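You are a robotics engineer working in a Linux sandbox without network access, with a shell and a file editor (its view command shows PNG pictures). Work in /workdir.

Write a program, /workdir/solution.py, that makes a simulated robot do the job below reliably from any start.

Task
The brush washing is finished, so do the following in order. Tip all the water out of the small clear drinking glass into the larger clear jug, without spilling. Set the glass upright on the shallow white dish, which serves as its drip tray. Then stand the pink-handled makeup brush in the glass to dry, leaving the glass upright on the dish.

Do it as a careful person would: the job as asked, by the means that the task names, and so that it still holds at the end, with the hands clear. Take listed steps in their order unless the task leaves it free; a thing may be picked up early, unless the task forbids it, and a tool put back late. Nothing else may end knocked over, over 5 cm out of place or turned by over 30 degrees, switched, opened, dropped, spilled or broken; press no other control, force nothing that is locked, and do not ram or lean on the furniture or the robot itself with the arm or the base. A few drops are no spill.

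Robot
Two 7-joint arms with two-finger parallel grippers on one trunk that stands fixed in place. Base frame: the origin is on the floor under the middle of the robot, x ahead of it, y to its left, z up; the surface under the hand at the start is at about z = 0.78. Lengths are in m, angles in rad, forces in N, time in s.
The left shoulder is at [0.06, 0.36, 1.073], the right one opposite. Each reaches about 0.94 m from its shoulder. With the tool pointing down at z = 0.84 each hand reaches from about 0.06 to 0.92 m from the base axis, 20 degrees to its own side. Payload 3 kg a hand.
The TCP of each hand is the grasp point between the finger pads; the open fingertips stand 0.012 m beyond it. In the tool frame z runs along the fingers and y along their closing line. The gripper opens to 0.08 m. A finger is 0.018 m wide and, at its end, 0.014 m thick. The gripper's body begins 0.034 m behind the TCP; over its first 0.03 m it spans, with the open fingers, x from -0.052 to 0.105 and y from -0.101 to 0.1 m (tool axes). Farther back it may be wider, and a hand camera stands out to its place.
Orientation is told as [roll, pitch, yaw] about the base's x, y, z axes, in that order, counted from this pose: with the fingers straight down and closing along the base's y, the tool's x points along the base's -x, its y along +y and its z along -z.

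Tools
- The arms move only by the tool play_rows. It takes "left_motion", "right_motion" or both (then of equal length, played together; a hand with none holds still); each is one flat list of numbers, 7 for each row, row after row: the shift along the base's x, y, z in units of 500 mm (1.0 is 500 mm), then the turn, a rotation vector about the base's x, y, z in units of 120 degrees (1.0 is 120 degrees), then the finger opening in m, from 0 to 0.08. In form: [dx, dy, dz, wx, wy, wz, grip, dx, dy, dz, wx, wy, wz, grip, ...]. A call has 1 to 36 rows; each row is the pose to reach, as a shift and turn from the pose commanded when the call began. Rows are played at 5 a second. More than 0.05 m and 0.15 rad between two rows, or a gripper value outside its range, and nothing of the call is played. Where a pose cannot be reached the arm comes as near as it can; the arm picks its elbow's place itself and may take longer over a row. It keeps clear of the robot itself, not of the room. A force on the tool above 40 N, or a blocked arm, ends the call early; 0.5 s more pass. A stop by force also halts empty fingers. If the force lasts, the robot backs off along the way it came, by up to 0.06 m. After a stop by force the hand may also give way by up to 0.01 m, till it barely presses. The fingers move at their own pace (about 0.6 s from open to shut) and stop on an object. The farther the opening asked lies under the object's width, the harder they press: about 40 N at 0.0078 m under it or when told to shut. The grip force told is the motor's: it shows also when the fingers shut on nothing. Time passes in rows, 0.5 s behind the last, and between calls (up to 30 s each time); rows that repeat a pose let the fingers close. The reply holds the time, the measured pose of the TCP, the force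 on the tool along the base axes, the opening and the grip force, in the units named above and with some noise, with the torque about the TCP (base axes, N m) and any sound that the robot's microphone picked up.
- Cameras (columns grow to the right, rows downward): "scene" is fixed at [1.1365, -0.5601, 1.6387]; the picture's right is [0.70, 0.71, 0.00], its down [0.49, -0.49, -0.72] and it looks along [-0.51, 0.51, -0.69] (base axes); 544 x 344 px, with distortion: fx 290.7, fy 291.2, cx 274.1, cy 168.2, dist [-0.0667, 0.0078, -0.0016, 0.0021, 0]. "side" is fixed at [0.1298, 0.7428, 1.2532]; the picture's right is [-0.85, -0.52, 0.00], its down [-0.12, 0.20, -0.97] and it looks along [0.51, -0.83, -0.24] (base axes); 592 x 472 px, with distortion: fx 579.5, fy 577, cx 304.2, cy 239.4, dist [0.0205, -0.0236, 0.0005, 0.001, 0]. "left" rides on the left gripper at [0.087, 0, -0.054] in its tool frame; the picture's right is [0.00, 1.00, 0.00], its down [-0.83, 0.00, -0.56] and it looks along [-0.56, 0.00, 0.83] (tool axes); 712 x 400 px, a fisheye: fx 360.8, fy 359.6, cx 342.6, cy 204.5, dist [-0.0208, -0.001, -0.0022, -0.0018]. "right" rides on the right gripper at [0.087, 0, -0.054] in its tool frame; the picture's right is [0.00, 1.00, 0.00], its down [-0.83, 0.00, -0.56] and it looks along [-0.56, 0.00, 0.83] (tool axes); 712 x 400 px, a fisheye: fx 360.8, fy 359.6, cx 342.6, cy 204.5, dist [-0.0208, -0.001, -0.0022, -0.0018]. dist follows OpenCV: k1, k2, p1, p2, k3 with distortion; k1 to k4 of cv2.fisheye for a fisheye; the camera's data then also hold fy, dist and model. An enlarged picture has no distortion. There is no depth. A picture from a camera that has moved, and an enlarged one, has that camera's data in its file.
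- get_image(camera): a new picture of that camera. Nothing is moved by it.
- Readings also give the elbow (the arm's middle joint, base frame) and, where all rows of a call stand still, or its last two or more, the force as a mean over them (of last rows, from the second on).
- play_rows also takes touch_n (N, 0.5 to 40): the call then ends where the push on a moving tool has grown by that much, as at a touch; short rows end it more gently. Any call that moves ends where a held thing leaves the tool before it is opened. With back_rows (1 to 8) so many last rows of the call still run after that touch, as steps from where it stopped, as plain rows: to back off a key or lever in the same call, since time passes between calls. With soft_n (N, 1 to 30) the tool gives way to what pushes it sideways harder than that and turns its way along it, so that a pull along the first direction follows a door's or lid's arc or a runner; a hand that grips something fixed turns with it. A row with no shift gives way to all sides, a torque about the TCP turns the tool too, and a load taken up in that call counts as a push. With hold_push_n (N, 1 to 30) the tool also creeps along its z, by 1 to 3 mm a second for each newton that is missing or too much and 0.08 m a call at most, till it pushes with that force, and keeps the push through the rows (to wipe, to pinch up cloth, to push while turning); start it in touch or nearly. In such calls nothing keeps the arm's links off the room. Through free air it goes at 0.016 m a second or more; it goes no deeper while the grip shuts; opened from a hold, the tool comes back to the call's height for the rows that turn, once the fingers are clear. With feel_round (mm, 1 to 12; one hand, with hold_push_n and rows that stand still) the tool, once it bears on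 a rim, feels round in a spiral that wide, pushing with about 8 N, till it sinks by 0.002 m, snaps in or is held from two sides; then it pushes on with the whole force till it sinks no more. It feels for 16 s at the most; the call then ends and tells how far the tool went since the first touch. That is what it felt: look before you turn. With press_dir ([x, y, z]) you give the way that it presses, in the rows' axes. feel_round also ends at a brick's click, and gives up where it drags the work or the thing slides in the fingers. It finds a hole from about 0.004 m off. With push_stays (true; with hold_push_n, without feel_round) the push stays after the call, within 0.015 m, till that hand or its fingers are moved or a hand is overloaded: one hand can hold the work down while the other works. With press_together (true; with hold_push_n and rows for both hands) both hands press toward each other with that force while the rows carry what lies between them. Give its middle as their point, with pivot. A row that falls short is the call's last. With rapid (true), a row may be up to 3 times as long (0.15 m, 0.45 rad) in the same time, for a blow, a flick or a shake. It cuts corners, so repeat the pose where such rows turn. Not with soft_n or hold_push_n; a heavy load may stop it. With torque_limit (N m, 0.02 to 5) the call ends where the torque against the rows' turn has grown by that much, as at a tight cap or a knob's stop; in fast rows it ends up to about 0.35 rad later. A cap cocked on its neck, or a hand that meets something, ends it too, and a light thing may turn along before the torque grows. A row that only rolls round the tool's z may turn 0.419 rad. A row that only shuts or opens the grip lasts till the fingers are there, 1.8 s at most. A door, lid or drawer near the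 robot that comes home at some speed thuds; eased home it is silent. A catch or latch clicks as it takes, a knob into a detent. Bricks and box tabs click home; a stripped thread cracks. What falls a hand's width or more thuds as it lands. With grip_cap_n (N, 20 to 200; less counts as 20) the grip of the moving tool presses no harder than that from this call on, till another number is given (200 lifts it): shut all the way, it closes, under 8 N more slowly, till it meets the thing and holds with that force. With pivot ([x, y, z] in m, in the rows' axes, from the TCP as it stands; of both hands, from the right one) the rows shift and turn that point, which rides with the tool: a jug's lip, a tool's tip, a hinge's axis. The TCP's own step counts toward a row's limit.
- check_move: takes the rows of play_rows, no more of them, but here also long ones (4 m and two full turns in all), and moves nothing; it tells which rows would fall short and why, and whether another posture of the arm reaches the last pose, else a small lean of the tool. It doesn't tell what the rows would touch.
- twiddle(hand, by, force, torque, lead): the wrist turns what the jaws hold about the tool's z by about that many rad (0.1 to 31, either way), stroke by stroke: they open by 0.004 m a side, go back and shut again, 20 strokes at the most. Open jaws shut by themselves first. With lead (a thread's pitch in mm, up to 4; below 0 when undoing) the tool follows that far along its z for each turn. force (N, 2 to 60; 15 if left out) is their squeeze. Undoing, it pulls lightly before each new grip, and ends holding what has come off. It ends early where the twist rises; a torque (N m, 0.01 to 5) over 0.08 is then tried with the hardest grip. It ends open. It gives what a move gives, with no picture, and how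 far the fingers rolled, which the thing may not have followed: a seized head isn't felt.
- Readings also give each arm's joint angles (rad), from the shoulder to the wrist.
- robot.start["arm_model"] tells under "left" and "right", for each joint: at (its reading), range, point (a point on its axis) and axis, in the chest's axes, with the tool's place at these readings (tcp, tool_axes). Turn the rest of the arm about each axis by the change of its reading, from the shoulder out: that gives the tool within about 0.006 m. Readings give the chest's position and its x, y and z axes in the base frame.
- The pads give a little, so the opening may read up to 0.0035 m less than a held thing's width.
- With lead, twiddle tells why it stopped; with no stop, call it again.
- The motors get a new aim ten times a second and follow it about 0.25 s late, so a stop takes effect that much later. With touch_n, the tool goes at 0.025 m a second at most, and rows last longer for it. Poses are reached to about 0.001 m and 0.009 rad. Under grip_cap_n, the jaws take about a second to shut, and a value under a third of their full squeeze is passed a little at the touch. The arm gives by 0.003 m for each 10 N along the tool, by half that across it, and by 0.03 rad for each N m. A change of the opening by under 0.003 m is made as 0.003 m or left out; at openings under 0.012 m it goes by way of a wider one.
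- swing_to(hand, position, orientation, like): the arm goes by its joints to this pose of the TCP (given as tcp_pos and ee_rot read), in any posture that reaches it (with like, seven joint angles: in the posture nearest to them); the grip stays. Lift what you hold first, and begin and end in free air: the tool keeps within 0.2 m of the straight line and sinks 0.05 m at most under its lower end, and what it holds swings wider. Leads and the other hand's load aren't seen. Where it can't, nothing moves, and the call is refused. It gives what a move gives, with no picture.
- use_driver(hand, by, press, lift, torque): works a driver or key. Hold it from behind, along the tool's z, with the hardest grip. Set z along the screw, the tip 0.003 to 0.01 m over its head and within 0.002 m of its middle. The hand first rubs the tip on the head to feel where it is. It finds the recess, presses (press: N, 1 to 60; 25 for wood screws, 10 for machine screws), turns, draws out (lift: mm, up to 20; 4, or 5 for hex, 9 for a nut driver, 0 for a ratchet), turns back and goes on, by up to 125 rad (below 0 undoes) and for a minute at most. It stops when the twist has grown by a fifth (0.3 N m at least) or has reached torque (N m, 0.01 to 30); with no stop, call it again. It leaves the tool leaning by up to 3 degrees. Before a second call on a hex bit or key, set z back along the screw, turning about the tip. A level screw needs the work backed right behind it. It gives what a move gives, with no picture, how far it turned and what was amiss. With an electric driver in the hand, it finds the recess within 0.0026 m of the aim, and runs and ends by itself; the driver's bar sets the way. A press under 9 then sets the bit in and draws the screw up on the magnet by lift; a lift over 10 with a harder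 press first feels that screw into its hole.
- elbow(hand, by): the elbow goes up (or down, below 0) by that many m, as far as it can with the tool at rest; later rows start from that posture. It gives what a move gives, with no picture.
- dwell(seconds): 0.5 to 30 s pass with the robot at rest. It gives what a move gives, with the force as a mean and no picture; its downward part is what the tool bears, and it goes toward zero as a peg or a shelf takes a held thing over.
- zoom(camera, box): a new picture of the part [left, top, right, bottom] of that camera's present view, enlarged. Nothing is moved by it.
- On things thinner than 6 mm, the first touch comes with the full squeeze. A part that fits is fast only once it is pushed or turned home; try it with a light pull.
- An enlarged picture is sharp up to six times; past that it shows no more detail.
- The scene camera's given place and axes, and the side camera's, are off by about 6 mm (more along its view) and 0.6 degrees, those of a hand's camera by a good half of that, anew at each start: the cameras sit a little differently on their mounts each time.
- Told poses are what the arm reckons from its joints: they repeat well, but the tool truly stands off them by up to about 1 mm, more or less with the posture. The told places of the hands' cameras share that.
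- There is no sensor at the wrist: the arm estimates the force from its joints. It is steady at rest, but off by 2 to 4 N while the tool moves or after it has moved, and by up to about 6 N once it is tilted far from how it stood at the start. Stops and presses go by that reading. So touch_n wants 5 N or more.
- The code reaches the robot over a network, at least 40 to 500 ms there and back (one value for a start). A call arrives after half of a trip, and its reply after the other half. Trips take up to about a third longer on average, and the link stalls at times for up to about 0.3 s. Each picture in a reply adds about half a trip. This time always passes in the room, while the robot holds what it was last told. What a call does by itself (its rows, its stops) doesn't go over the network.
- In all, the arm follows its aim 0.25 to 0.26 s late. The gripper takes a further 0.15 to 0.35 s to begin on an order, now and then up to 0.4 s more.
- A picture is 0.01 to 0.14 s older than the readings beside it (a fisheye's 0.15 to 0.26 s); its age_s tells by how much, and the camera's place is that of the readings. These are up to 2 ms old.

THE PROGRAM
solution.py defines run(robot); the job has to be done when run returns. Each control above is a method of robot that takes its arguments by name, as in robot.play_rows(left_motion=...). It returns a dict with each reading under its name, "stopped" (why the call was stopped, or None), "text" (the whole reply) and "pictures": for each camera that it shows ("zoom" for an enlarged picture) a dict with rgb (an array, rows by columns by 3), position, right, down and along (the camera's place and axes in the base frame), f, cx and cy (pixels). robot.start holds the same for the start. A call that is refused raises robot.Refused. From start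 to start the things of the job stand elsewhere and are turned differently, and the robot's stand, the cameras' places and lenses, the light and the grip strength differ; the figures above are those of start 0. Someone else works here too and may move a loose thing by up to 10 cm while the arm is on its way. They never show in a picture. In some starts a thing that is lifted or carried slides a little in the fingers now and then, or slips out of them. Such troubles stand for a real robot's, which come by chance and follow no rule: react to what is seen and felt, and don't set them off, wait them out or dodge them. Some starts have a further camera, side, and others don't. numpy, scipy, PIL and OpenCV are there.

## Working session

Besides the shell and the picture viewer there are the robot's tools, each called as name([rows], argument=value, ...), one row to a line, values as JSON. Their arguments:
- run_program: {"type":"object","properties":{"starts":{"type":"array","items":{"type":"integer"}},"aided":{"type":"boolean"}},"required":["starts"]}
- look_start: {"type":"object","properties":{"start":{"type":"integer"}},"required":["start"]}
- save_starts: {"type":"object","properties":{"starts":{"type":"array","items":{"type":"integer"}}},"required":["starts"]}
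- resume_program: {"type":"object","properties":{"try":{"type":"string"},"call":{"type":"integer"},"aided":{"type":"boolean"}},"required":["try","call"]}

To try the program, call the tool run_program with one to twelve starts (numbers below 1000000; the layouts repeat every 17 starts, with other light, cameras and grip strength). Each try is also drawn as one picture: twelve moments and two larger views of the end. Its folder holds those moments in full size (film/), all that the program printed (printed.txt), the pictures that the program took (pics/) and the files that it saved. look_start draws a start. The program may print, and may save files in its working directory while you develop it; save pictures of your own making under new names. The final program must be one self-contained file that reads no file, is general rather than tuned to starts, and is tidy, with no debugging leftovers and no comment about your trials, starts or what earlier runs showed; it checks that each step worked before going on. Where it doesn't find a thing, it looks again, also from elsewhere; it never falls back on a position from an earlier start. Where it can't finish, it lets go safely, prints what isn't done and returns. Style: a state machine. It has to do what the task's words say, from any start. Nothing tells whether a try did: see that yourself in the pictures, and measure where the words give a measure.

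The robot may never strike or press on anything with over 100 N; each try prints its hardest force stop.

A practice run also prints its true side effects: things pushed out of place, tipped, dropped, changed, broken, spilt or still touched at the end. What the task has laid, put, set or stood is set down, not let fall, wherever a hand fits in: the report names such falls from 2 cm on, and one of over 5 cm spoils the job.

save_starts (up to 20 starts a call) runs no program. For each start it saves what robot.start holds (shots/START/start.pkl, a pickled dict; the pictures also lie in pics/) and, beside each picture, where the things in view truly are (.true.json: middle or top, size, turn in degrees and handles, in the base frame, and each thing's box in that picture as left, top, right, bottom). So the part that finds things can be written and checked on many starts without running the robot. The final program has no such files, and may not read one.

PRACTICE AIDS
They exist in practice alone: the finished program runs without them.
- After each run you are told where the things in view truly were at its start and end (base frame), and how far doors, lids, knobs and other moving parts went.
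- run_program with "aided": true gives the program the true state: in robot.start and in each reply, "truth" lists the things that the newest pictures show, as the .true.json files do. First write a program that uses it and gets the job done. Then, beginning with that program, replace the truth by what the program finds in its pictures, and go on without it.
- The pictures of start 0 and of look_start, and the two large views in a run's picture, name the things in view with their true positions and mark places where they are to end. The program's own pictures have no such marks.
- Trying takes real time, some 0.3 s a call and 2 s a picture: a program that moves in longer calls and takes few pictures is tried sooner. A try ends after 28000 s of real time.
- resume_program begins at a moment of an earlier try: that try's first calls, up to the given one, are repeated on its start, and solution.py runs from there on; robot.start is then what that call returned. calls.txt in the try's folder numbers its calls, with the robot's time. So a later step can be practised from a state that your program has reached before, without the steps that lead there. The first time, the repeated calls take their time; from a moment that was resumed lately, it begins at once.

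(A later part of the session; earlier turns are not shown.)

```bash
cd /workdir; cat src/c_view.py src/d_find.py; cat dev/hooks.py; cat dev/trouble.py
```

```text
# ---------------------------------------------------------------------------------------------
# Pictures
# ---------------------------------------------------------------------------------------------

# Edges of a finger pad with the gripper open: pairs of ends, in the tool frame.
PAD_EDGES = 0.001 * np.array([
    [(9.5, 37.5, 8.9), (9.5, 47.0, 9.7)], [(9.5, 48.7, 8.0), (9.5, 48.9, -3.0)],
    [(7.0, 48.7, -4.5), (-7.0, 48.7, -4.3)], [(-9.5, 47.5, -4.5), (-9.5, 41.5, -4.3)],
    [(-9.5, 40.2, -3.3), (-9.5, 40.2, 0.0)], [(-2.5, 37.3, 4.5), (2.0, 36.8, 7.0)]])


def blurred(image, pixels):
    return cv2.GaussianBlur(image.astype(np.float32), (0, 0), pixels)


def sample(image, pixels):
    """Values of the image at the pixels (..., n, 2); zero outside of it."""
    rows = pixels.reshape(-1, pixels.shape[-2], 2).astype(np.float32)
    values = [cv2.remap(image, rows[k:k + 30000], None, cv2.INTER_LINEAR) for k in range(0, len(rows), 30000)]
    return np.concatenate(values).reshape(pixels.shape[:-1] + image.shape[2:])


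def lattice(*axes):
    return np.stack(np.meshgrid(*axes, indexing="ij"), -1)


def climb(score, start, step, reach=1, halvings=5):
    """Maximise the score over a lattice round the start, then over ever finer ones."""
    best, step = np.array(start, float), np.array(step, float)
    reach = np.broadcast_to(reach, best.shape)
    for _ in range(60):
        trials = best + step * lattice(*[np.arange(-n, n + 1) for n in reach]).reshape(-1, len(best))
        values = score(trials)
        if values.max() > values[len(values) // 2]:
            best = trials[np.argmax(values)]
        elif halvings:
            step, halvings = step / 2, halvings - 1
        else:
            break
        reach = np.minimum(reach, 1)
    return best, float(values.max())


class View:
    """A fisheye picture with its camera, prepared for fitting shapes to it."""

    def __init__(self, picture, shift):
        self.rgb = picture["rgb"].astype(np.float32)
        self.log = np.log(self.rgb + 12)
        self.position = picture["position"] + shift
        axes = np.column_stack([picture["right"], picture["down"], picture["along"]])
        self.axes = Rotation.from_matrix(axes).as_matrix()
        self.focus = np.array([picture["f"], picture["fy"]])
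        self.centre = np.array([picture["cx"], picture["cy"]])
        self.lens = np.r_[picture["dist"][::-1], 1]
        self.blurred_edges = {}

    def project(self, points):
        ray = (points - self.position) @ self.axes
        off = np.hypot(ray[..., 0], ray[..., 1]) + 1e-9
        angle = np.minimum(np.arctan2(off, ray[..., 2]), 1.5)
        scale = angle * np.polyval(self.lens, angle ** 2) / off
        return self.centre + self.focus * ray[..., :2] * scale[..., None]

    def at(self, image, points):
        return sample(image, self.project(points))

    @cached_property
    def lit(self):
        """One where the picture shows something."""
        return (blurred(self.rgb.max(2), 3) > 15).astype(np.float32)

    @cached_property
    def edges(self):
        """Sharp edges of either sign, as unit vectors at twice the angle of their normals."""
        usable = (self.lit > 0) & (self.rgb.max(2) < 250)
        square = power = 0
        for image, blur in ((self.log.mean(2), 1.0), (self.log[..., 0] - self.log[..., 2], 1.5)):
            down, right = np.gradient(blurred(image, blur) - blurred(image, 4.5 * blur))
            slope = right + 1j * down
            grain = np.percentile(np.abs(slope[usable]) ** 2, 25) + 1e-6 / blur ** 2
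            square, power = square + slope ** 2 / grain, power + np.abs(slope) ** 2 / grain
        field = 1.6 * square / (power + blurred(power, 2.5) + 6)
        return np.dstack([field.real, field.imag])

    def support(self, points, tangents, blur):
        """How well the picture's edges run along a curve at each of its points (-1 to 1)."""
        if blur not in self.blurred_edges:
            self.blurred_edges[blur] = blurred(self.edges, blur)
        pixels = self.project(points)
        along = self.project(points + 0.0005 * tangents) - pixels
        twice = 2 * np.arctan2(along[..., 1], along[..., 0])
        field = sample(self.blurred_edges[blur], pixels)
        return -field[..., 0] * np.cos(twice) - field[..., 1] * np.sin(twice)

    def strike(self, points):
        """Rub out the edges along a curve that is accounted for."""
        kept = np.ones(self.rgb.shape[:2], np.uint8)
        cv2.polylines(kept, [np.round(self.project(points)).astype(np.int32)], False, 0, 4)
        self.edges *= kept[..., None]
        self.blurred_edges.clear()

    @cached_property
    def colours(self):
        """Redness, blueness and lightness as log ratios to the white table top."""
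        top = lattice(np.arange(0.3, 1.0, 0.02), np.arange(-0.6, 0.6, 0.02), [TABLE]).reshape(-1, 3)
        seen = self.at(self.log, top)
        seen = seen[seen.min(1) > 3]
        white = np.median(seen[seen.sum(1) >= np.percentile(seen.sum(1), 70)], 0)
        red, green, blue = np.moveaxis(self.log - white, 2, 0)
        return np.dstack([red - green, blue - green, (red + green + blue) / 3])

    @cached_property
    def bare(self):
        """One where the picture looks like the bare table top."""
        redness, blueness, lightness = np.moveaxis(blurred(self.colours, 1.5), 2, 0)
        return ((np.hypot(redness, blueness) < 0.09) & (lightness > -0.45)).astype(np.float32)

    @cached_property
    def pink(self):
        redness, blueness, lightness = np.moveaxis(blurred(self.colours, 0.8), 2, 0)
        return np.clip(np.minimum(redness, 3 * blueness + 0.08) / 0.3, 0, 1) * (lightness > -1.1)

    @cached_property
    def dark(self):
        return np.clip(-self.colours[..., 2] - 0.3, 0, 1) * self.lit


def mount_error(view, pose):
    """How far the camera truly is from its told place (tool axes), judged by the open finger pads."""
    along = PAD_EDGES[:, 1] - PAD_EDGES[:, 0]
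    points = (PAD_EDGES[:, 0] + np.linspace(0, 1, 8)[:, None, None] * along).reshape(-1, 3)
    along = np.tile(along, (8, 1))
    points = pose[0] + np.r_[points, points * [1, -1, 1]] @ pose[1].T
    along = np.r_[along, along * [-1, 1, -1]] @ pose[1].T
    outward = (view.project(points + 0.01 * along) - view.project(points))[:, ::-1] * [1, -1]
    outward /= np.linalg.norm(outward, axis=1, keepdims=True)
    shift = np.zeros(3)
    for blur, reach in ((3, 8), (1.5, 1)):
        light = blurred(np.sqrt(view.rgb.mean(2)), blur)

        def contrast(shifts):
            pixels = view.project(points - (shifts @ pose[1].T)[:, None])
            step = sample(light, pixels + blur * outward) - sample(light, pixels - blur * outward)
            return np.arctan(step / 3).mean(1)

        shift, _ = climb(contrast, shift, 0.0015, reach)
    return shift


# ---------------------------------------------------------------------------------------------
# Finding things
# ---------------------------------------------------------------------------------------------

class Sighting(NamedTuple):
    """The best fit of a thing to a picture. From a clarity of one on, nothing else fits so well."""
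    clarity: float = 0.0
    place: np.ndarray = None
    way: np.ndarray = None


def circle(count):
    """Radial and tangential directions of a level circle."""
    radial = heading(np.linspace(0, 2 * np.pi, count, endpoint=False))
    return radial, np.cross(UP, radial)


def pitched(angles):
    return Rotation.from_rotvec(np.outer(angles, [0, 1, 0])).as_matrix()


class Outline:
    """Edges of a round thing: rings (weight, radius, possible heights), maybe a wall (foot, rim, height)."""

    def __init__(self, clear_score, rings, wall=None):
        self.clear_score, self.rings, self.wall = clear_score, rings, wall

    def clarity(self, view, feet, blur, count=48, axes=np.eye(3)):
        """How well the picture shows the thing with its foot at each of the places."""
        turn = np.swapaxes(axes, -1, -2)
        radial, tangents = circle(count)
        weights, supports = [], []
        for weight, radius, *heights in self.rings:
            rings = [feet[:, None] + (radius * radial + z * UP) @ turn for z in heights]
            supports.append(np.max([view.support(r, tangents @ turn, blur).mean(1) for r in rings], 0))
            weights.append(weight)
        if self.wall:
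            points, rise = self.sides(view, feet, count // 4)
            supports.append((view.support(points, rise, blur) * rise[..., 2]).mean(1))
            weights.append(0.5)
        return np.average(supports, 0, weights) / self.clear_score

    def sides(self, view, feet, count):
        """Points and directions of the two lines where the view grazes the wall."""
        foot, rim, height = self.wall
        eye = view.position - feet
        graze = (foot + (rim - foot) * eye[:, 2] / height) / np.hypot(eye[:, 0], eye[:, 1])
        radial = heading(bearing(eye)[:, None] + np.arccos(np.minimum(graze, 1))[:, None] * [-1, 1])
        radial = np.repeat(radial, count, 1)
        rise = (rim - foot) * radial + height * UP
        shares = np.tile(np.linspace(0.15, 0.95, count), 2)[:, None]
        return feet[:, None] + foot * radial + shares * rise, rise / height * (graze < 0.9)[:, None, None]

    def find(self, view, around, reach):
        """Look for the thing, upright on the table, with its foot within reach of a place."""
        step = np.linalg.norm(view.position - around) / 110
        span = np.arange(-reach, reach, step)
        feet = around + lattice(span, span, [0.0])[:, :, 0]
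        scores = self.clarity(view, feet.reshape(-1, 3), 2, 16).reshape(feet.shape[:2])
        peaks = ndimage.maximum_filter(scores, 5) == scores
        feet, scores = feet[peaks], scores[peaks]
        on_table = view.at(view.bare, feet[:, None] + 0.085 * circle(24)[0]).mean(1) > 0.2
        fits = [climb(lambda trials: self.clarity(view, trials, 1.2), foot, step / 2, (2, 2, 0), 3)
                for foot in feet[on_table][np.argsort(-scores[on_table])[:4]]]
        foot, clarity = max(fits, key=lambda fit: fit[1], default=(around, 0.0))
        return Sighting(clarity, foot)

    def strike(self, view, foot):
        """Rub out the thing's edges, so that they aren't taken for those of another."""
        radial = heading(np.linspace(0, 2 * np.pi, 49))
        for _, radius, *heights in self.rings:
            for z in heights:
                view.strike(foot + radius * radial + z * UP)
        if self.wall:
            for side in np.split(self.sides(view, foot[None], 8)[0][0], 2):
                view.strike(side)


GLASS_WALL = (GLASS_FOOT, GLASS_RIM, GLASS_HEIGHT)
FULL_GLASS = Outline(0.43, [(1.3, 0.0385, 0.094), (0.4, 0.032, 0.021, 0.024, 0.027), (0.4, 0.033, 0.004)], GLASS_WALL)
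EMPTY_GLASS = Outline(0.40, [(1.3, 0.0385, 0.094), (0.3, 0.032, 0.002)], GLASS_WALL)
HELD_GLASS = Outline(0.17, [(1, 0.0364, 0.095), (0.7, 0.0305, 0.006)])
JUG = Outline(0.39, [(1, 0.0585, 0.145), (0.7, 0.050, 0.033, 0.038, 0.043, 0.048), (0.7, 0.0515, 0.007)],
              (JUG_FOOT, JUG_RIM, JUG_HEIGHT))
DISH = Outline(0.48, [(2, 0.0535, 0.023), (0.7, 0.030, 0.009)])


def find_handle(views, jug):
    """Place of the upright bar of the jug's handle, or None if the pictures leave it in doubt."""
    bars = jug + JUG_HANDLE * circle(72)[0]
    scores = 0
    for view in views:
        across = np.cross(UP, heading(bearing(bars - view.position)))
        for side in (-0.007, 0.007):
            points = (bars + side * across)[:, None] + np.linspace(0.035, 0.12, 12)[:, None] * UP
            scores = scores + view.support(points, UP, 1.2).mean(1)
        arm = jug + (bars - jug)[:, None] * np.linspace(0.7, 0.95, 6)[:, None] + 0.135 * UP
        scores = scores + view.support(arm, (bars - jug)[:, None] / JUG_HANDLE, 3).mean(1) * 2
    best = int(np.argmax(scores))
    rival = np.roll(scores, -best)[6:-5].max()
    return bars[best] if scores[best] > 1.4 * rival else None


def find_held_glass(view, tool, hold):
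    """How the glass sits now, since it may slide and pitch between the pads; None if it isn't seen."""
    def poses(trials):
        axes = pitched(np.pi / 2 + trials[:, 3])
        return trials[:, :3] - GLASS_HEIGHT * axes[..., 2], axes

    def score(trials, blur):
        feet, axes = poses(trials)
        pitching = (trials[:, 3] - hold.dip) / 0.4
        return HELD_GLASS.clarity(view, tool[0] + feet @ tool[1].T, blur, 64, tool[1] @ axes) - pitching ** 2

    start = [GLASS_HEIGHT / 4, 0, hold.top[2], hold.dip]
    fit, _ = climb(lambda trials: score(trials, 5), start, (0.002, 0.002, 0.002, 0.07), (15, 1, 8, 2), 2)
    fit, clarity = climb(lambda trials: score(trials, 3), fit, (0.0007, 0.0005, 0.0007, 0.015), 2, 2)
    return hold._replace(base=poses(fit[None])[0][0], dip=fit[3]) if clarity > 1 else None


def water_tint(view, tool, hold):
    """How blue the front of the held glass's floor looks, where water gathers as it leans forward."""
    spots = lattice(np.linspace(0.008, 0.022, 6), np.linspace(-0.014, 0.014, 9), [GLASS_FLOOR]).reshape(-1, 3)
    spots = hold.base + (spots * [-1, 1, 1]) @ pitched(np.pi / 2 + hold.dip)[0].T
    redness, blueness, _ = view.at(view.colours, tool[0] + spots @ tool[1].T).T
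    return float(np.median(blueness - redness))


def find_clutter(views, front):
    """Places of the coloured or dark things that stand on the table, from so far ahead on."""
    spots = lattice(np.arange(front, 1.1, 0.005), np.arange(-0.75, 0.75, 0.005), [TABLE + 0.015])[:, :, 0]
    seen, plain = np.zeros((2, *spots.shape[:2]), bool)
    for view in views:
        redness, blueness, lightness = np.moveaxis(view.at(view.colours, spots), 2, 0)
        shown = view.at(view.lit, spots) > 0.99
        seen |= shown
        plain |= shown & (redness < 0.2) & (blueness > -0.25) & (lightness > -0.8)
    return np.unique(np.round(spots[seen & ~plain][:, :2] / 0.02), axis=0) * 0.02


def brush_score(view, tips, ways, head_weight=0.5):
    """How well the picture shows the brush with the tip of its handle there and its bristles that way."""
    across = np.cross(ways, tips - view.position)
    across /= np.linalg.norm(across, axis=1, keepdims=True) + 1e-9

    def mean(image, along, aside):
        spots = lattice(along, aside).reshape(-1, 2)
        points = tips[:, None] + spots[:, :1] * ways[:, None] + spots[:, 1:] * across[:, None]
        return view.at(image, points).mean(1)

    handle = 0.002 + (BRUSH_HANDLE - 0.004) * np.linspace(0, 1, 24) ** 1.5
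    past = np.linspace(0, 0.02, 6)
    pink = mean(view.pink, handle, [-0.003, 0, 0.003]) - mean(view.pink, handle[::2], [-0.012, 0.012])
    pink -= 0.7 * mean(view.pink, np.r_[-past, BRUSH_HANDLE + past], [0.0])
    head = mean(view.dark, BRUSH_HANDLE + np.linspace(0.04, 0.07, 4), [-0.008, 0, 0.008])
    return pink * (1 + head_weight * head)


def find_lying_brush(view, around, reach):
    """Look for the brush on the table: the middle of its pink handle and the way to its bristles."""
    def score(trials):
        ways = heading(trials[:, 3]) + BRUSH_SLOPE * UP
        return brush_score(view, trials[:, :3] - BRUSH_HANDLE / 2 * ways, ways)

    span = np.arange(-reach, reach, 0.004)
    middles = at(around, TABLE + BRUSH_LEVEL) + lattice(span, span, [0.0]).reshape(-1, 3)
    middles = middles[np.argsort(-view.at(view.pink, middles[:, None])[:, 0])[:600]]
    yaws = rad(np.arange(0, 360, 7.5))
    trials = np.c_[np.repeat(middles, len(yaws), 0), np.tile(yaws, len(middles))]
    fit, value = climb(score, trials[np.argmax(score(trials))], (0.002, 0.002, 0, 0.04), (2, 2, 0, 2), 3)
    return Sighting(value / 0.75, fit[:3], unit(heading(fit[3]) + BRUSH_SLOPE * UP))


def find_held_brush(view, tool, hold):
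    """How the brush sits now, since it may slide and pitch between the pads; None if it isn't seen."""
    def lines(trials):
        turns = pitched(trials[:, 2])
        ways = turns @ hold.up
        return turns @ hold.base + trials[:, :1] * ways + trials[:, 1:2] * np.cross(ways, [0, 1, 0]), ways

    def score(trials):
        tips, ways = lines(trials)
        # One picture hardly tells depth, so of like fits the one nearest to the known hold wins.
        change = np.sum((trials / [0.06, 0.02, 0.9]) ** 2, 1)
        return brush_score(view, tool[0] + tips @ tool[1].T, ways @ tool[1].T, 0) - change

    fit, value = climb(score, np.zeros(3), (0.003, 0.003, 0.05), (10, 4, 10), 3)
    return hold._replace(base=lines(fit[None])[0][0], dip=hold.dip + fit[2]) if value > 0.35 else None


def brush_stands(views, glass):
    """Whether the pictures show the brush standing in the glass."""
    def score(trials):
        ways = np.c_[trials[:, 2:], np.ones(len(trials))]
        ways /= np.linalg.norm(ways, axis=1, keepdims=True)
        tips = glass + np.c_[trials[:, :2], np.full(len(trials), GLASS_FLOOR)]
        mouths = trials[:, :2] + (GLASS_HEIGHT - GLASS_FLOOR) * trials[:, 2:]
        inside = np.maximum(np.hypot(*trials[:, :2].T), np.hypot(*mouths.T)) < GLASS_RIM + 0.003
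        return inside * np.min([brush_score(view, tips, ways) for view in views], 0)

    return climb(score, np.zeros(4), (0.008, 0.008, 0.12, 0.12), (4, 4, 6, 6), 3)[1] > 0.15




import pickle, sys, time, traceback
np.set_printoptions(precision=4, suppress=True, linewidth=220)
_LOG, _TXT = [], []
def _say(*a): _TXT.append(' '.join(str(x) for x in a))
def _where():
    f = sys._getframe(2)
    while f and f.f_code.co_name not in [s.name.lower() for s in State]: f = f.f_back
    return f.f_code.co_name if f else '?'
_count = Counter(); _JOB = []
def _wrap(owner, name, after):
    old = owner[name] if isinstance(owner, dict) else getattr(owner, name)
    def new(*a, **k):
        r = old(*a, **k); after(r, *a, **k); return r
    if isinstance(owner, dict): owner[name] = new
    else: setattr(owner, name, new)
def _truth(rd):
    T = {}
    for t in rd.get('truth') or []:
        if t['name'] in ('rinse glass', 'water jug', 'trinket dish'): T[t['name']] = dict(t)
        if t['name'] == 'makeup brush': T.setdefault('brushes', []).append(dict(t))
    return T
_T = {}
def _look(v, h):
    st = _where(); _count[st, h.side] += 1; name = f"{st}_{h.side[0].upper()}{_count[st, h.side]}"
    _T.update(_truth(h.readings)); sc = h.scene
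    _LOG.append((name, h.side, h.readings['pictures'][h.side], dict(T=dict(_T), pose=h.pose, other=h.other.pose, shift=np.median(h.mount_errors, 0), places=dict(sc.places), hold=h.hold and tuple(h.hold), ohold=h.other.hold and tuple(h.other.hold))))
    _say('LOOK', name, 't', h.readings['time'], h.pose[0], 'w', h.read('grip_width'), 'F', h.read('ft_force'), 'q', h.read('joint angles'))
_wrap(Hand, 'look', _look)
def _err(name, place):
    t = _T.get({'jug': 'water jug', 'glass': 'rinse glass', 'dish': 'trinket dish'}.get(name))
    if not t: return ''
    c = np.array(t['centre']) - (.0135 * heading(rad(t['yaw'])) if name == 'jug' else 0)
    return f"err {((place - c)[:2] * 1e3).round(1)}"
_wrap(Scene, 'find', lambda r, s, v, name, around, reach: _say('   find', name, reach, f'{r.clarity:.2f}', r.place, '' if r.way is None else np.degrees(bearing(r.way)).round(1), f'd {apart(r.place, around) * 1e3:.1f}' if reach < .3 else '', _err(name, r.place)))
_wrap(Planner, 'choose', lambda r, s, *a: _say('   plan', r and r[0] is not None and np.degrees(r[0]).round(), r and r[1], np.array(getattr(s, 'report', 0)), len(s.clutter)))
def _hold(r, v, tool, h):
    e = ''
    if r and r.radius > .03 and 'rinse glass' in _T:
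        t = _T['rinse glass']; e = f"err {((tool[0] + tool[1] @ (r.base + .0477 * r.up) - t['centre']) @ tool[1] * 1e3).round(1)} tilt {np.degrees(dip_of(tool[1]) - r.dip):.1f} true {t['tilt']}"
    _say('   held', r and ((r.base - h.base) * 1e3).round(1), r and ((r.top - h.top) * 1e3).round(1), r and np.degrees([r.dip - h.dip, r.dip]).round(1), e)
_wrap(globals(), 'find_held_glass', _hold); _wrap(globals(), 'find_held_brush', _hold)
for _n in ('water_tint', 'brush_stands', 'find_handle'): _wrap(globals(), _n, lambda r, *a, _n=_n: _say('  ', _n, r))
_wrap(Hand, 'feel', lambda r, h, *a: _say('   feel left', round(r, 4), 'F', h.read('ft_force'), (h.readings['stopped'] or '')[:100]))
_wrap(Hand, 'fingers', lambda r, h, *a, **k: _say('   fingers', h.read('grip_width'), h.read('grip_force')))
_print = print
def print(*a): _print(*a); _say('PRINT', *a)
def run(robot):
    try: Job(robot).run()
    except Exception: _say(traceback.format_exc()); raise
    finally:
        pickle.dump(_LOG, open('log.pkl', 'wb')); open('dbg.txt', 'w').write('\n'.join(_TXT) + '\n')

_KIND = set(); _DONE = set()
def _once(k):
    if k in _KIND and k not in _DONE: _DONE.add(k); _say('TROUBLE', k); return True
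def _before(name, f):
    old = getattr(Job, name)
    def new(self): f(self); return old(self)
    setattr(Job, name, new)
def _shift(j, name, d):
    j.places[name] = j.places[name] + np.r_[d, 0]
    if name == 'jug' and j.scene.handle is not None: j.scene.handle = j.scene.handle + np.r_[d, 0]
_before('take_glass', lambda j: _once('glass') and _shift(j, 'glass', (-.06, .075)))
_before('pour', lambda j: _once('jug') and _shift(j, 'jug', (-.05, .08)))
_before('set_glass', lambda j: _once('dish') and _shift(j, 'dish', (.05, -.08)) or _once('nodish') and j.places.pop('dish') is not None and (_ for _ in ()).throw(Setback('test')))
def _b(j):
    if _once('brush'): _shift(j, 'brush', (-.06, -.07)); j.scene.brush_way = Rotation.from_rotvec(UP * .7).apply(j.scene.brush_way)
_before('take_brush', _b)
_rise = Hand.rise
def _drop(h, height):
    if h.hold and h.hold.radius < .03 and _once('drop'):
        h.glide(raised(h.pose, .07)); h.fingers(.048); h.fingers(0); raise Setback('the held thing left the tool')
    _rise(h, height)
Hand.rise = _drop
_lower = Hand.lower
def _off(h, goal, past, force):
    if h.hold.radius > .03 and _once('off'):
        goal = goal[0] + [0, .105, -.008], goal[1]; h.glide(raised(goal, .05))
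    _lower(h, goal, past, force)
Hand.lower = _off
_interp = np.interp
_run = run
def run(robot):
    _KIND.update(_PLAN.get(round(robot.start['left_tcp_pos'][0], 3), '').split())
    if 'skew' in _KIND: np.interp = lambda x, a, b: b[1] if a[0] == .74 else _interp(x, a, b)
    _run(robot)
```

```bash
cd /workdir; cat runs/021_start8/dbg.txt | cut -c1-220; ls runs/021_start8 runs/021_start8/film
```

```text
   plan False [ 0.2432 -0.2138  0.003   1.8962  0.043   1.6286  0.2445] [0.0557 0.2138 1.1406 0.3263] 0
LOOK survey_L1 t 1.6 [0.4995 0.2394 1.2203] w 0.08 F [0.9 0.2 3. ] q [ 0.227 -0.222  0.017  1.904  0.047  1.62   0.246]
   find jug 0.38 1.29 [0.5927 0.0002 0.78  ]   err [-3.5 -1.3]
   find dish 0.38 0.65 [0.857  0.3987 0.78  ]   err [136.  636.7]
   find glass 0.38 0.97 [0.6435 0.2921 0.78  ]   err [-3.5  1.1]
   find brush 0.38 0.43 [0.896 0.105 0.79 ] 5.8  
   plan False [ 0.243  -0.2148  0.0029  1.897   0.0431  1.6287  0.2451] [0.0397 0.2303 1.1398 0.3263] 0
LOOK survey_R1 t 5.3 [ 0.5    -0.2403  1.2198] w 0.08 F [-0.7 -1.4  1.2] q [ 0.234 -0.215  0.01   1.897  0.047  1.628  0.241]
   find jug 0.38 1.31 [ 0.5929 -0.0044  0.78  ]   err [-3.3 -5.9]
   find dish 0.38 1.26 [ 0.716 -0.241  0.78 ]   err [-5. -3.]
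   find glass 0.38 0.57 [ 0.8829 -0.3319  0.78  ]   err [ 235.9 -622.9]
   find brush 0.38 1.67 [ 0.617  -0.3785  0.79  ] -59.1  
   plan False [ 0.3711 -0.7123  0.0001  2.3107  0.0636  1.7059  0.3743] [0.065  0.1415 0.7261 0.2931] 0
LOOK survey_L2 t 9.0 [0.3298 0.2403 1.22  ] w 0.08 F [0.  0.4 0.6] q [ 0.367 -0.716  0.005  2.313  0.063  1.705  0.377]
   find jug 0.38 1.22 [ 0.593  -0.0017  0.78  ]   err [-3.3 -3.2]
   find dish 0.38 0.63 [0.8655 0.3677 0.78  ]   err [144.5 605.7]
   find glass 0.38 1.12 [0.6431 0.2899 0.78  ]   err [-3.9 -1.1]
   find brush 0.38 0.47 [0.8038 0.19   0.79  ] 154.9  
   find_handle [0.6012 0.0903 0.78  ]
   plan 80.0 [-0.0792  0.2298 -0.0132  1.7221  0.0408  1.1871 -1.503 ] [0.1593 0.2854 1.2721 0.2889] 0
   plan -40.0 [ 0.064  -0.219  -0.1389  2.5532  1.5372  0.5861  1.0775] [0.4756 0.0645 0.3427 0.1552] 2
LOOK take_glass_L1 t 21.8 [0.5664 0.355  1.0399] w 0.08 F [1.9 0.3 3.8] q [ 0.103 -0.222 -0.178  2.553  1.527  0.581  1.079]
   find jug 0.13 1.23 [0.5968 0.0027 0.78  ]  d 8.0 err [0.6 1.2]
   find glass 0.13 1.25 [0.6492 0.2932 0.78  ]  d 6.9 err [2.2 2.2]
LOOK take_glass_L2 t 23.9 [0.5845 0.3475 0.9404] w 0.08 F [-0.9  0.8  2.6] q [ 0.072  0.11  -0.246  2.529  2.049  0.962  0.492]
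   find jug 0.13 1.15 [0.5963 0.0015 0.78  ]  d 6.7 err [ 0. -0.]
   find glass 0.13 1.32 [0.6482 0.292  0.78  ]  d 1.5 err [1.2 1. ]
LOOK take_glass_L3 t 26.1 [0.5938 0.3372 0.839 ] w 0.08 F [0.3 1.5 3. ] q [-0.056  0.536 -0.182  2.431  2.218  1.454  0.202]
   find jug 0.13 0.98 [ 0.5964 -0.0009  0.78  ]  d 4.9 err [ 0.2 -2.4]
   find glass 0.13 1.05 [0.6464 0.292  0.78  ]  d 1.8 err [-0.6  1. ]
   feel left 0.001 F [ 1.4 -0.2  2.1] 
LOOK take_glass_L4 t 30.3 [0.6434 0.2943 0.8359] w 0.08 F [ 1.4 -0.2  2.1] q [-0.002  0.593 -0.112  2.297  2.323  1.358  0.227]
   held [-4.   0.5  1.4] [-4.1  0.5  0.2] [0.7 5.2] err [-3.4  0.3  1.3] tilt -0.5 true 0
   fingers 0.0738 35.4
TROUBLE jug
   plan -140.0 [ 0.021  0.093 -0.098  2.419  2.22   1.068  0.494] [0.1888 0.0698 0.4008 0.1664] 0
LOOK pour_L1 t 42.2 [0.6658 0.1782 1.02  ] w 0.0738 F [ 0.9  2.2 -1. ] q [ 0.129  0.784 -0.096  1.126  0.717  1.969  0.757]
   find jug 0.13 0.93 [ 0.5957 -0.0031  0.78  ]  d 94.8 err [-0.6 -4.7]
   find jug 0.01 0.06 [0.5344 0.0663 0.78  ]  d 12.6 err [-61.8  64.8]
PRINT POUR: the jug is not to be seen
   fingers 0.0738 35.1
   plan False [ 0.243  -0.2148  0.0029  1.897   0.0431  1.6287  0.2451] [0.1579 0.2666 1.1398 0.3263] 0
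LOOK survey_R2 t 47.8 [ 0.4998 -0.24    1.2202] w 0.08 F [ 0.5 -2.7  2.2] q [ 0.201 -0.218  0.04   1.899  0.049  1.625  0.241]
   find jug 0.38 1.27 [ 0.593  -0.0034  0.78  ]   err [-3.3 -4.9]
   plan False [ 0.3703 -0.7131  0.0006  2.3111  0.0641  1.7062  0.3747] [0.0674 0.1414 0.7257 0.293 ] 0
LOOK survey_R3 t 50.6 [ 0.3295 -0.24    1.2203] w 0.08 F [-0.4 -0.9  2.6] q [ 0.367 -0.716  0.003  2.313  0.066  1.703  0.374]
   find jug 0.38 0.87 [ 0.5926 -0.0054  0.78  ]   err [-3.6 -6.9]
   find_handle [0.654  0.0694 0.78  ]
   plan -130.0 [ 0.134  0.778 -0.099  1.131  0.712  1.963  0.759] [0.0732 0.0698 0.3548 0.1561] 0
LOOK pour_L2 t 53.0 [0.6957 0.1201 1.0192] w 0.0738 F [ 0.4  1.9 -2. ] q [ 0.168  0.819 -0.07   1.089  0.833  1.817  0.937]
   find jug 0.13 0.91 [ 0.5966 -0.003   0.78  ]  d 3.7 err [ 0.3 -4.5]
LOOK pour_L3 t 54.9 [0.6412 0.0509 1.0378] w 0.0738 F [2.2 0.8 0.1] q [ 0.346  0.562 -0.084  1.421  0.747  1.569  0.976]
   held [-3.6 -0.1  0.7] [-3.6 -0.1  0.7] [0.  4.5] err [-2.6 -0.2  0.8] tilt 40.1 true 40
   find jug 0.13 0.88 [ 0.5965 -0.0012  0.78  ]  d 1.7 err [ 0.2 -2.7]
   water_tint 0.08144095540046692
LOOK pour_L4 t 71.9 [0.6408 0.0513 1.0371] w 0.0738 F [-2.2  0.7 -2.3] q [ 0.354  0.56  -0.093  1.428  0.752  1.567  0.974]
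   held [ 3.9  0.8 -3.1] [ 4.   0.8 -2.1] [-0.6  3.9] err [ 2.1  0.5 -1.5] tilt 40.8 true 40
   water_tint 0.013365494087338448
   plan 80.0 [-0.0792  0.2298 -0.0132  1.7221  0.0408  1.1871 -1.503 ] [0.2227 0.2699 1.2721 0.2889] 0
LOOK set_glass_R1 t 77.9 [ 0.6867 -0.411   1.0888] w 0.08 F [-2.3  0.5  1.3] q [-0.087  0.232 -0.005  1.719  0.042  1.19  -1.504]
   find jug 0.13 0.84 [ 0.6008 -0.0107  0.78  ]  d 10.4 err [  4.6 -12.2]
   find dish 0.13 1.21 [ 0.7241 -0.2431  0.78  ]  d 8.4 err [ 3.1 -5.1]
   plan -10.0 [ 0.8309  0.6312  0.022   1.4578 -1.2443  0.5792 -1.5371] [ 2.2232  0.0151  0.2718 -0.0162] 65
LOOK set_glass_L1 t 84.8 [ 0.6258 -0.2255  1.0395] w 0.0738 F [1.8 0.7 0.9] q [ 0.84   0.63   0.009  1.461 -1.239  0.572 -1.536]
   held [-3.8 -0.5  4.1] [-4.  -0.5  1.7] [1.4 5.3] err [-1.3  0.5  1.7] tilt 29.7 true 30
   find jug 0.13 0.54 [0.5989 0.0024 0.78  ]  d 4.4 err [2.7 0.9]
   find dish 0.13 0.81 [ 0.7259 -0.2371  0.78  ]  d 6.3 err [4.9 0.9]
PRINT SET_GLASS: stopped in row 8 (left hand): the arm was blocked; the commanded pose is now the measured one
   fingers 0.0738 34.4
   plan 80.0 [-0.0816  0.2604 -0.0024  1.6793  0.038   1.1991 -1.4934] [0.1871 0.0355 1.2293 0.2841] 0
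LOOK set_glass_R2 t 91.7 [ 0.6957 -0.4072  1.0886] w 0.08 F [-2.5 -1.2  1.8] q [-0.082  0.26  -0.002  1.679  0.04   1.201 -1.494]
   find jug 0.13 0.43 [ 0.7264 -0.0362  0.78  ]  d 134.5 err [126.1 -39.7]
   find dish 0.13 1.29 [ 0.7242 -0.2421  0.78  ]  d 5.3 err [ 3.2 -4.1]
   plan -10.0 [ 0.8417  0.6287  0.0055  1.4621 -1.2363  0.572  -1.5381] [ 1.5651  0.021   0.3442 -0.0033] 68
LOOK set_glass_L2 t 93.9 [ 0.6266 -0.2243  1.0394] w 0.0738 F [ 1.  -0.4  0.9] q [ 0.848  0.628 -0.003  1.463 -1.23   0.571 -1.538]
   held [ 0.2  0.2 -0.5] [ 0.2  0.2 -0.3] [-0.1  5.1] err [-2.2  0.6  1.8] tilt 29.9 true 30
   find jug 0.13 0.57 [0.6046 0.0045 0.78  ]  d 10.0 err [4.4 1. ]
   find dish 0.13 0.90 [ 0.7266 -0.2371  0.78  ]  d 5.5 err [5.6 0.9]
LOOK set_glass_L3 t 96.9 [ 0.7256 -0.2375  0.8893] w 0.0738 F [ 1.  -0.6  1.5] q [ 0.93   1.22  -0.281  0.909 -1.798  0.572 -0.864]
   held [-0.5  0.   2.3] [-0.7  0.   0.9] [0.9 6. ] err [-2.5  0.7  2.2] tilt 4.5 true 6
LOOK set_glass_R3 t 96.9 [ 0.6957 -0.4071  1.0885] w 0.08 F [-1.3 -1.6  2.4] q [-0.082  0.26  -0.002  1.681  0.04   1.199 -1.494]
   find jug 0.13 0.34 [ 0.5279 -0.0051  0.78  ]  d 68.7 err [-81.  -16.7]
   find dish 0.13 0.75 [ 0.7673 -0.1005  0.78  ]  d 142.6 err [ 46.3 137.5]
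   find dish 0.01 0.67 [ 0.7246 -0.2438  0.78  ]  d 7.0 err [ 3.6 -5.8]
   feel left 0.0018 F [2.  0.3 1.5] 
   feel left 0.0073 F [ 1.5 -0.3  4. ] stopped in row 14 (left hand): the force on the tool changed by as much as was asked; the commanded 
   fingers 0.08 0.2
LOOK set_glass_R4 t 108.5 [ 0.6957 -0.4071  1.0884] w 0.08 F [-1.3 -0.9  2.3] q [-0.082  0.26  -0.002  1.681  0.04   1.199 -1.494]
   find jug 0.13 0.60 [ 0.6113 -0.0186  0.78  ]  d 22.8 err [  2.3 -30.1]
   find dish 0.13 1.14 [ 0.7233 -0.2436  0.78  ]  d 1.3 err [ 2.3 -4.6]
   find glass 0.13 1.17 [ 0.7239 -0.243   0.788 ]  d 1.1 err [ 1.9 -5. ]
   plan -80.0 [ 0.463   0.4383  0.0287  1.3702  0.2571  1.1492 -0.9928] [0.2076 0.2055 0.9202 0.2512] 0
   plan 100.0 [-0.2127  0.4302 -0.0142  1.7593  0.1496  1.0783 -2.414 ] [0.0792 0.0844 1.0152 0.2107] 15
LOOK take_brush_R1 t 115.9 [ 0.6783 -0.4807  0.955 ] w 0.08 F [-0.3 -1.3  2. ] q [-0.237  0.429  0.016  1.763  0.138  1.072 -2.405]
   find jug 0.13 0.50 [ 0.6193 -0.0048  0.78  ]  d 23.1 err [ 10.3 -16.4]
   find brush 0.13 1.70 [ 0.6235 -0.3772  0.79  ] -60.9 d 6.6 
LOOK take_brush_R2 t 118.5 [ 0.6426 -0.4119  0.8729] w 0.048 F [-0.5  0.5  1.5] q [-0.173  0.433  0.056  2.004  0.161  0.817 -2.316]
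   find jug 0.13 0.19 [ 0.4662 -0.1425  0.78  ]  d 192.2 err [-142.8 -154.1]
   find brush 0.13 1.72 [ 0.6218 -0.3725  0.79  ] -60.0 d 5.1 
   feel left 0.0005 F [-2.2 -0.3  2.2] 
   fingers 0.0186 35.0
TROUBLE drop
   fingers 0.0474 0.0
   fingers 0.0 25.3
PRINT TAKE_BRUSH: the held thing left the tool
   fingers 0.0 25.5
PRINT The right hand has lost its load.
   fingers 0.08 0.1
   plan False [ 0.2432 -0.2138  0.003   1.8962  0.043   1.6286  0.2445] [0.1673 0.2668 1.1406 0.3263] 0
LOOK survey_L3 t 136.2 [0.4999 0.2404 1.2206] w 0.08 F [0.5 0.6 1.8] q [ 0.239 -0.216  0.005  1.897  0.044  1.628  0.244]
   find brush 0.38 0.43 [0.8943 0.1093 0.79  ] 10.1  
   plan False [ 0.243  -0.2148  0.0029  1.897   0.0431  1.6287  0.2451] [0.2058 0.2309 1.1398 0.3263] 0
LOOK survey_R4 t 141.9 [ 0.4998 -0.24    1.2198] w 0.08 F [-0.5 -1.   0.7] q [ 0.23  -0.22   0.014  1.902  0.045  1.623  0.244]
   find brush 0.38 1.69 [ 0.6155 -0.3737  0.79  ] -58.9  
   plan -80.0 [ 0.463   0.4383  0.0287  1.3702  0.2571  1.1492 -0.9928] [0.1721 0.1022 0.9202 0.2512] 0
   plan 100.0 [-0.2307  0.4244  0.0147  1.7688  0.1369  1.0733 -2.4038] [0.2284 0.0798 1.0074 0.2117] 15
LOOK take_brush_R3 t 151.7 [ 0.6769 -0.4757  0.9553] w 0.08 F [-0.7 -1.1  3.2] q [-0.246  0.422  0.033  1.772  0.126  1.07  -2.4  ]
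   find jug 0.13 0.52 [ 0.6178 -0.0016  0.78  ]  d 21.3 err [  8.8 -13.1]
   find brush 0.13 1.67 [ 0.6235 -0.3732  0.79  ] -57.7 d 8.0 
LOOK take_brush_R4 t 154.2 [ 0.6446 -0.4064  0.8723] w 0.048 F [ 0.2 -1.7  2.3] q [-0.183  0.44   0.079  1.993  0.14   0.824 -2.34 ]
   find jug 0.13 0.38 [0.7511 0.0571 0.78  ]  d 165.3 err [142.2  45.5]
   find brush 0.13 1.72 [ 0.6198 -0.3682  0.79  ] -57.7 d 6.3 
   feel left 0.0007 F [-1.3 -0.6  1.5] 
   fingers 0.0186 35.4
   plan -80.0 [ 0.463   0.4383  0.0287  1.3702  0.2571  1.1492 -0.9928] [0.0083 0.2055 0.9202 0.2512] 0
LOOK stand_brush_L1 t 164.3 [ 0.6835 -0.0152  1.132 ] w 0.08 F [-0.3  0.3  3.1] q [ 0.447  0.44   0.051  1.367  0.243  1.154 -0.983]
   find jug 0.13 0.28 [ 0.7266 -0.1328  0.78  ]  d 185.1 err [ 117.7 -144.3]
   find dish 0.13 1.17 [ 0.7199 -0.2322  0.78  ]  d 11.9 err [-1.1  6.8]
   find glass 0.13 0.66 [ 0.7211 -0.2306  0.788 ]  d 12.7 err [-0.9  7.4]
   plan 31.0 [0.0162 0.0143 0.1786 2.1614 1.8967 0.3247 1.0632] [0.4422 0.0883 0.4484 0.2385] 68
LOOK stand_brush_L2 t 173.6 [ 0.6838 -0.0152  1.1318] w 0.08 F [-0.3  0.9  2.5] q [ 0.447  0.442  0.051  1.365  0.243  1.154 -0.983]
   held [-3.8  0.   3.3] [-4.3  0.   1.2] [ 0.7 15.7] 
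   find jug 0.13 0.27 [ 0.7266 -0.1344  0.78  ]  d 186.2 err [ 117.7 -145.9]
   find dish 0.13 1.19 [ 0.7198 -0.2319  0.78  ]  d 0.3 err [-1.2  7.1]
   find glass 0.13 0.84 [ 0.7209 -0.231   0.788 ]  d 0.5 err [-1.1  7. ]
LOOK stand_brush_L3 t 175.5 [ 0.6837 -0.015   1.1319] w 0.08 F [0.7 0.2 1.4] q [ 0.447  0.442  0.051  1.365  0.243  1.154 -0.983]
   held [-4.9  0.   2.1] [-4.9  0.   2.1] [ 0.  15.7] 
   find jug 0.13 0.26 [ 0.4737 -0.0802  0.78  ]  d 146.0 err [-135.3  -91.7]
   find dish 0.13 1.20 [ 0.7204 -0.2316  0.78  ]  d 0.6 err [-0.6  7.4]
   find glass 0.13 0.88 [ 0.72   -0.2305  0.788 ]  d 1.0 err [-2.   7.5]
   feel left 0.0012 F [2.8 2.4 2. ] 
   feel left 0.0008 F [2.3 3.  1.3] 
   fingers 0.0484 0.0
LOOK check_L1 t 189.6 [ 0.6837 -0.015   1.1319] w 0.08 F [0.5 0.7 1.8] q [ 0.447  0.44   0.051  1.365  0.243  1.154 -0.983]
LOOK check_R1 t 189.6 [ 0.6825 -0.2535  1.0591] w 0.0484 F [2.  4.2 0.4] q [0.038 0.086 0.148 2.164 2.042 0.349 0.895]
   brush_stands True
   find jug 0.13 0.23 [ 0.4687 -0.0867  0.78  ]  d 153.7 err [-140.2  -98.2]
   find dish 0.13 1.06 [ 0.7198 -0.2322  0.78  ]  d 0.9 err [-1.2  6.8]
   find glass 0.13 0.69 [ 0.7215 -0.2307  0.788 ]  d 1.5 err [-0.5  7.3]
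PRINT Done: the water is in the jug, the glass on the dish and the brush in the glass.
runs/021_start8:
calls.txt
dbg.txt
film
film.png
log.pkl
pics
printed.txt
solution.py

runs/021_start8/film:
00_0s.png
01_13s.png
02_33s.png
03_48s.png
04_64s.png
05_85s.png
06_97s.png
07_116s.png
08_129s.png
09_145s.png
10_174s.png
11_190s.png
```

```bash
cd /workdir; cat runs/021_start8/calls.txt | cut -c1-200 | sed -n 1,70p; cat dev/v2.py
```

```text
1 1.6 s swing_to
2 1.6 s get_image
3 5.3 s swing_to
4 5.4 s get_image
5 9.0 s swing_to
6 9.1 s get_image
7 12.9 s swing_to
8 14.9 s swing_to
9 20.0 s swing_to
10 21.8 s swing_to
11 21.9 s get_image
12 23.9 s play_rows
13 24.0 s get_image
14 26.1 s play_rows
15 26.2 s get_image
16 30.3 s play_rows
17 30.4 s get_image
18 32.7 s play_rows
19 35.5 s play_rows
20 42.2 s play_rows
21 42.3 s get_image
22 43.7 s play_rows
23 45.9 s swing_to
24 47.8 s swing_to
25 47.9 s get_image
26 50.6 s swing_to
27 50.7 s get_image
28 53.0 s play_rows
29 53.1 s get_image
30 54.9 s play_rows
31 55.0 s get_image
32 56.5 s play_rows
33 64.3 s play_rows
34 66.9 s dwell
35 71.1 s play_rows
36 71.9 s play_rows
37 72.0 s get_image
38 73.6 s play_rows
39 75.9 s swing_to
40 77.9 s swing_to
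41 78.0 s get_image
42 81.7 s swing_to
43 84.8 s swing_to
44 84.9 s get_image
45 87.8 s play_rows
46 88.7 s play_rows
47 90.7 s play_rows
48 91.7 s play_rows
49 91.8 s get_image
50 93.9 s swing_to
51 94.0 s get_image
52 96.9 s play_rows
53 97.0 s get_image
54 97.5 s get_image
55 99.6 s play_rows
56 103.0 s play_rows
57 104.1 s play_rows
58 105.9 s play_rows
59 108.5 s play_rows
60 108.7 s get_image
61 111.4 s swing_to
62 113.5 s swing_to
63 115.9 s swing_to
64 116.0 s get_image
65 118.5 s play_rows
66 118.5 s get_image
67 120.2 s play_rows
68 122.6 s play_rows
69 124.0 s play_rows
70 125.2 s play_rows
import pickle,glob,os,sys,numpy as np
np.set_printoptions(precision=4,suppress=True,linewidth=200)
for f in ('a_head','c_view','d_find','b_arm','e_job'): exec(open(f'/workdir/src/{f}.py').read())
def load(d): return pickle.load(open(d+'/log.pkl','rb'))
def mk(e): return View(e[2],e[3]['pose'][1]@e[3]['shift'])
def looks(name,pat):
    for d in sorted(sum((glob.glob('/workdir/runs/'+p) for p in pat.split()),[])):
        for e in load(d):
            if e[0]==name: yield d.split('/')[-1],mk(e),e[3]
def grid(ims,n,path='/tmp/a.png'):
    while len(ims)%n: ims.append(ims[0]*0)
    cv2.imwrite(path,np.vstack([np.hstack(ims[i:i+n]) for i in range(0,len(ims),n)]))
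def arms(s):
    st=pickle.load(open(f'/workdir/shots/{s}/start.pkl','rb'))
    return [Arm(st['arm_model'][k],np.array(st['chest position']),np.array(st['chest axes'])) for k in ('left','right')]
```

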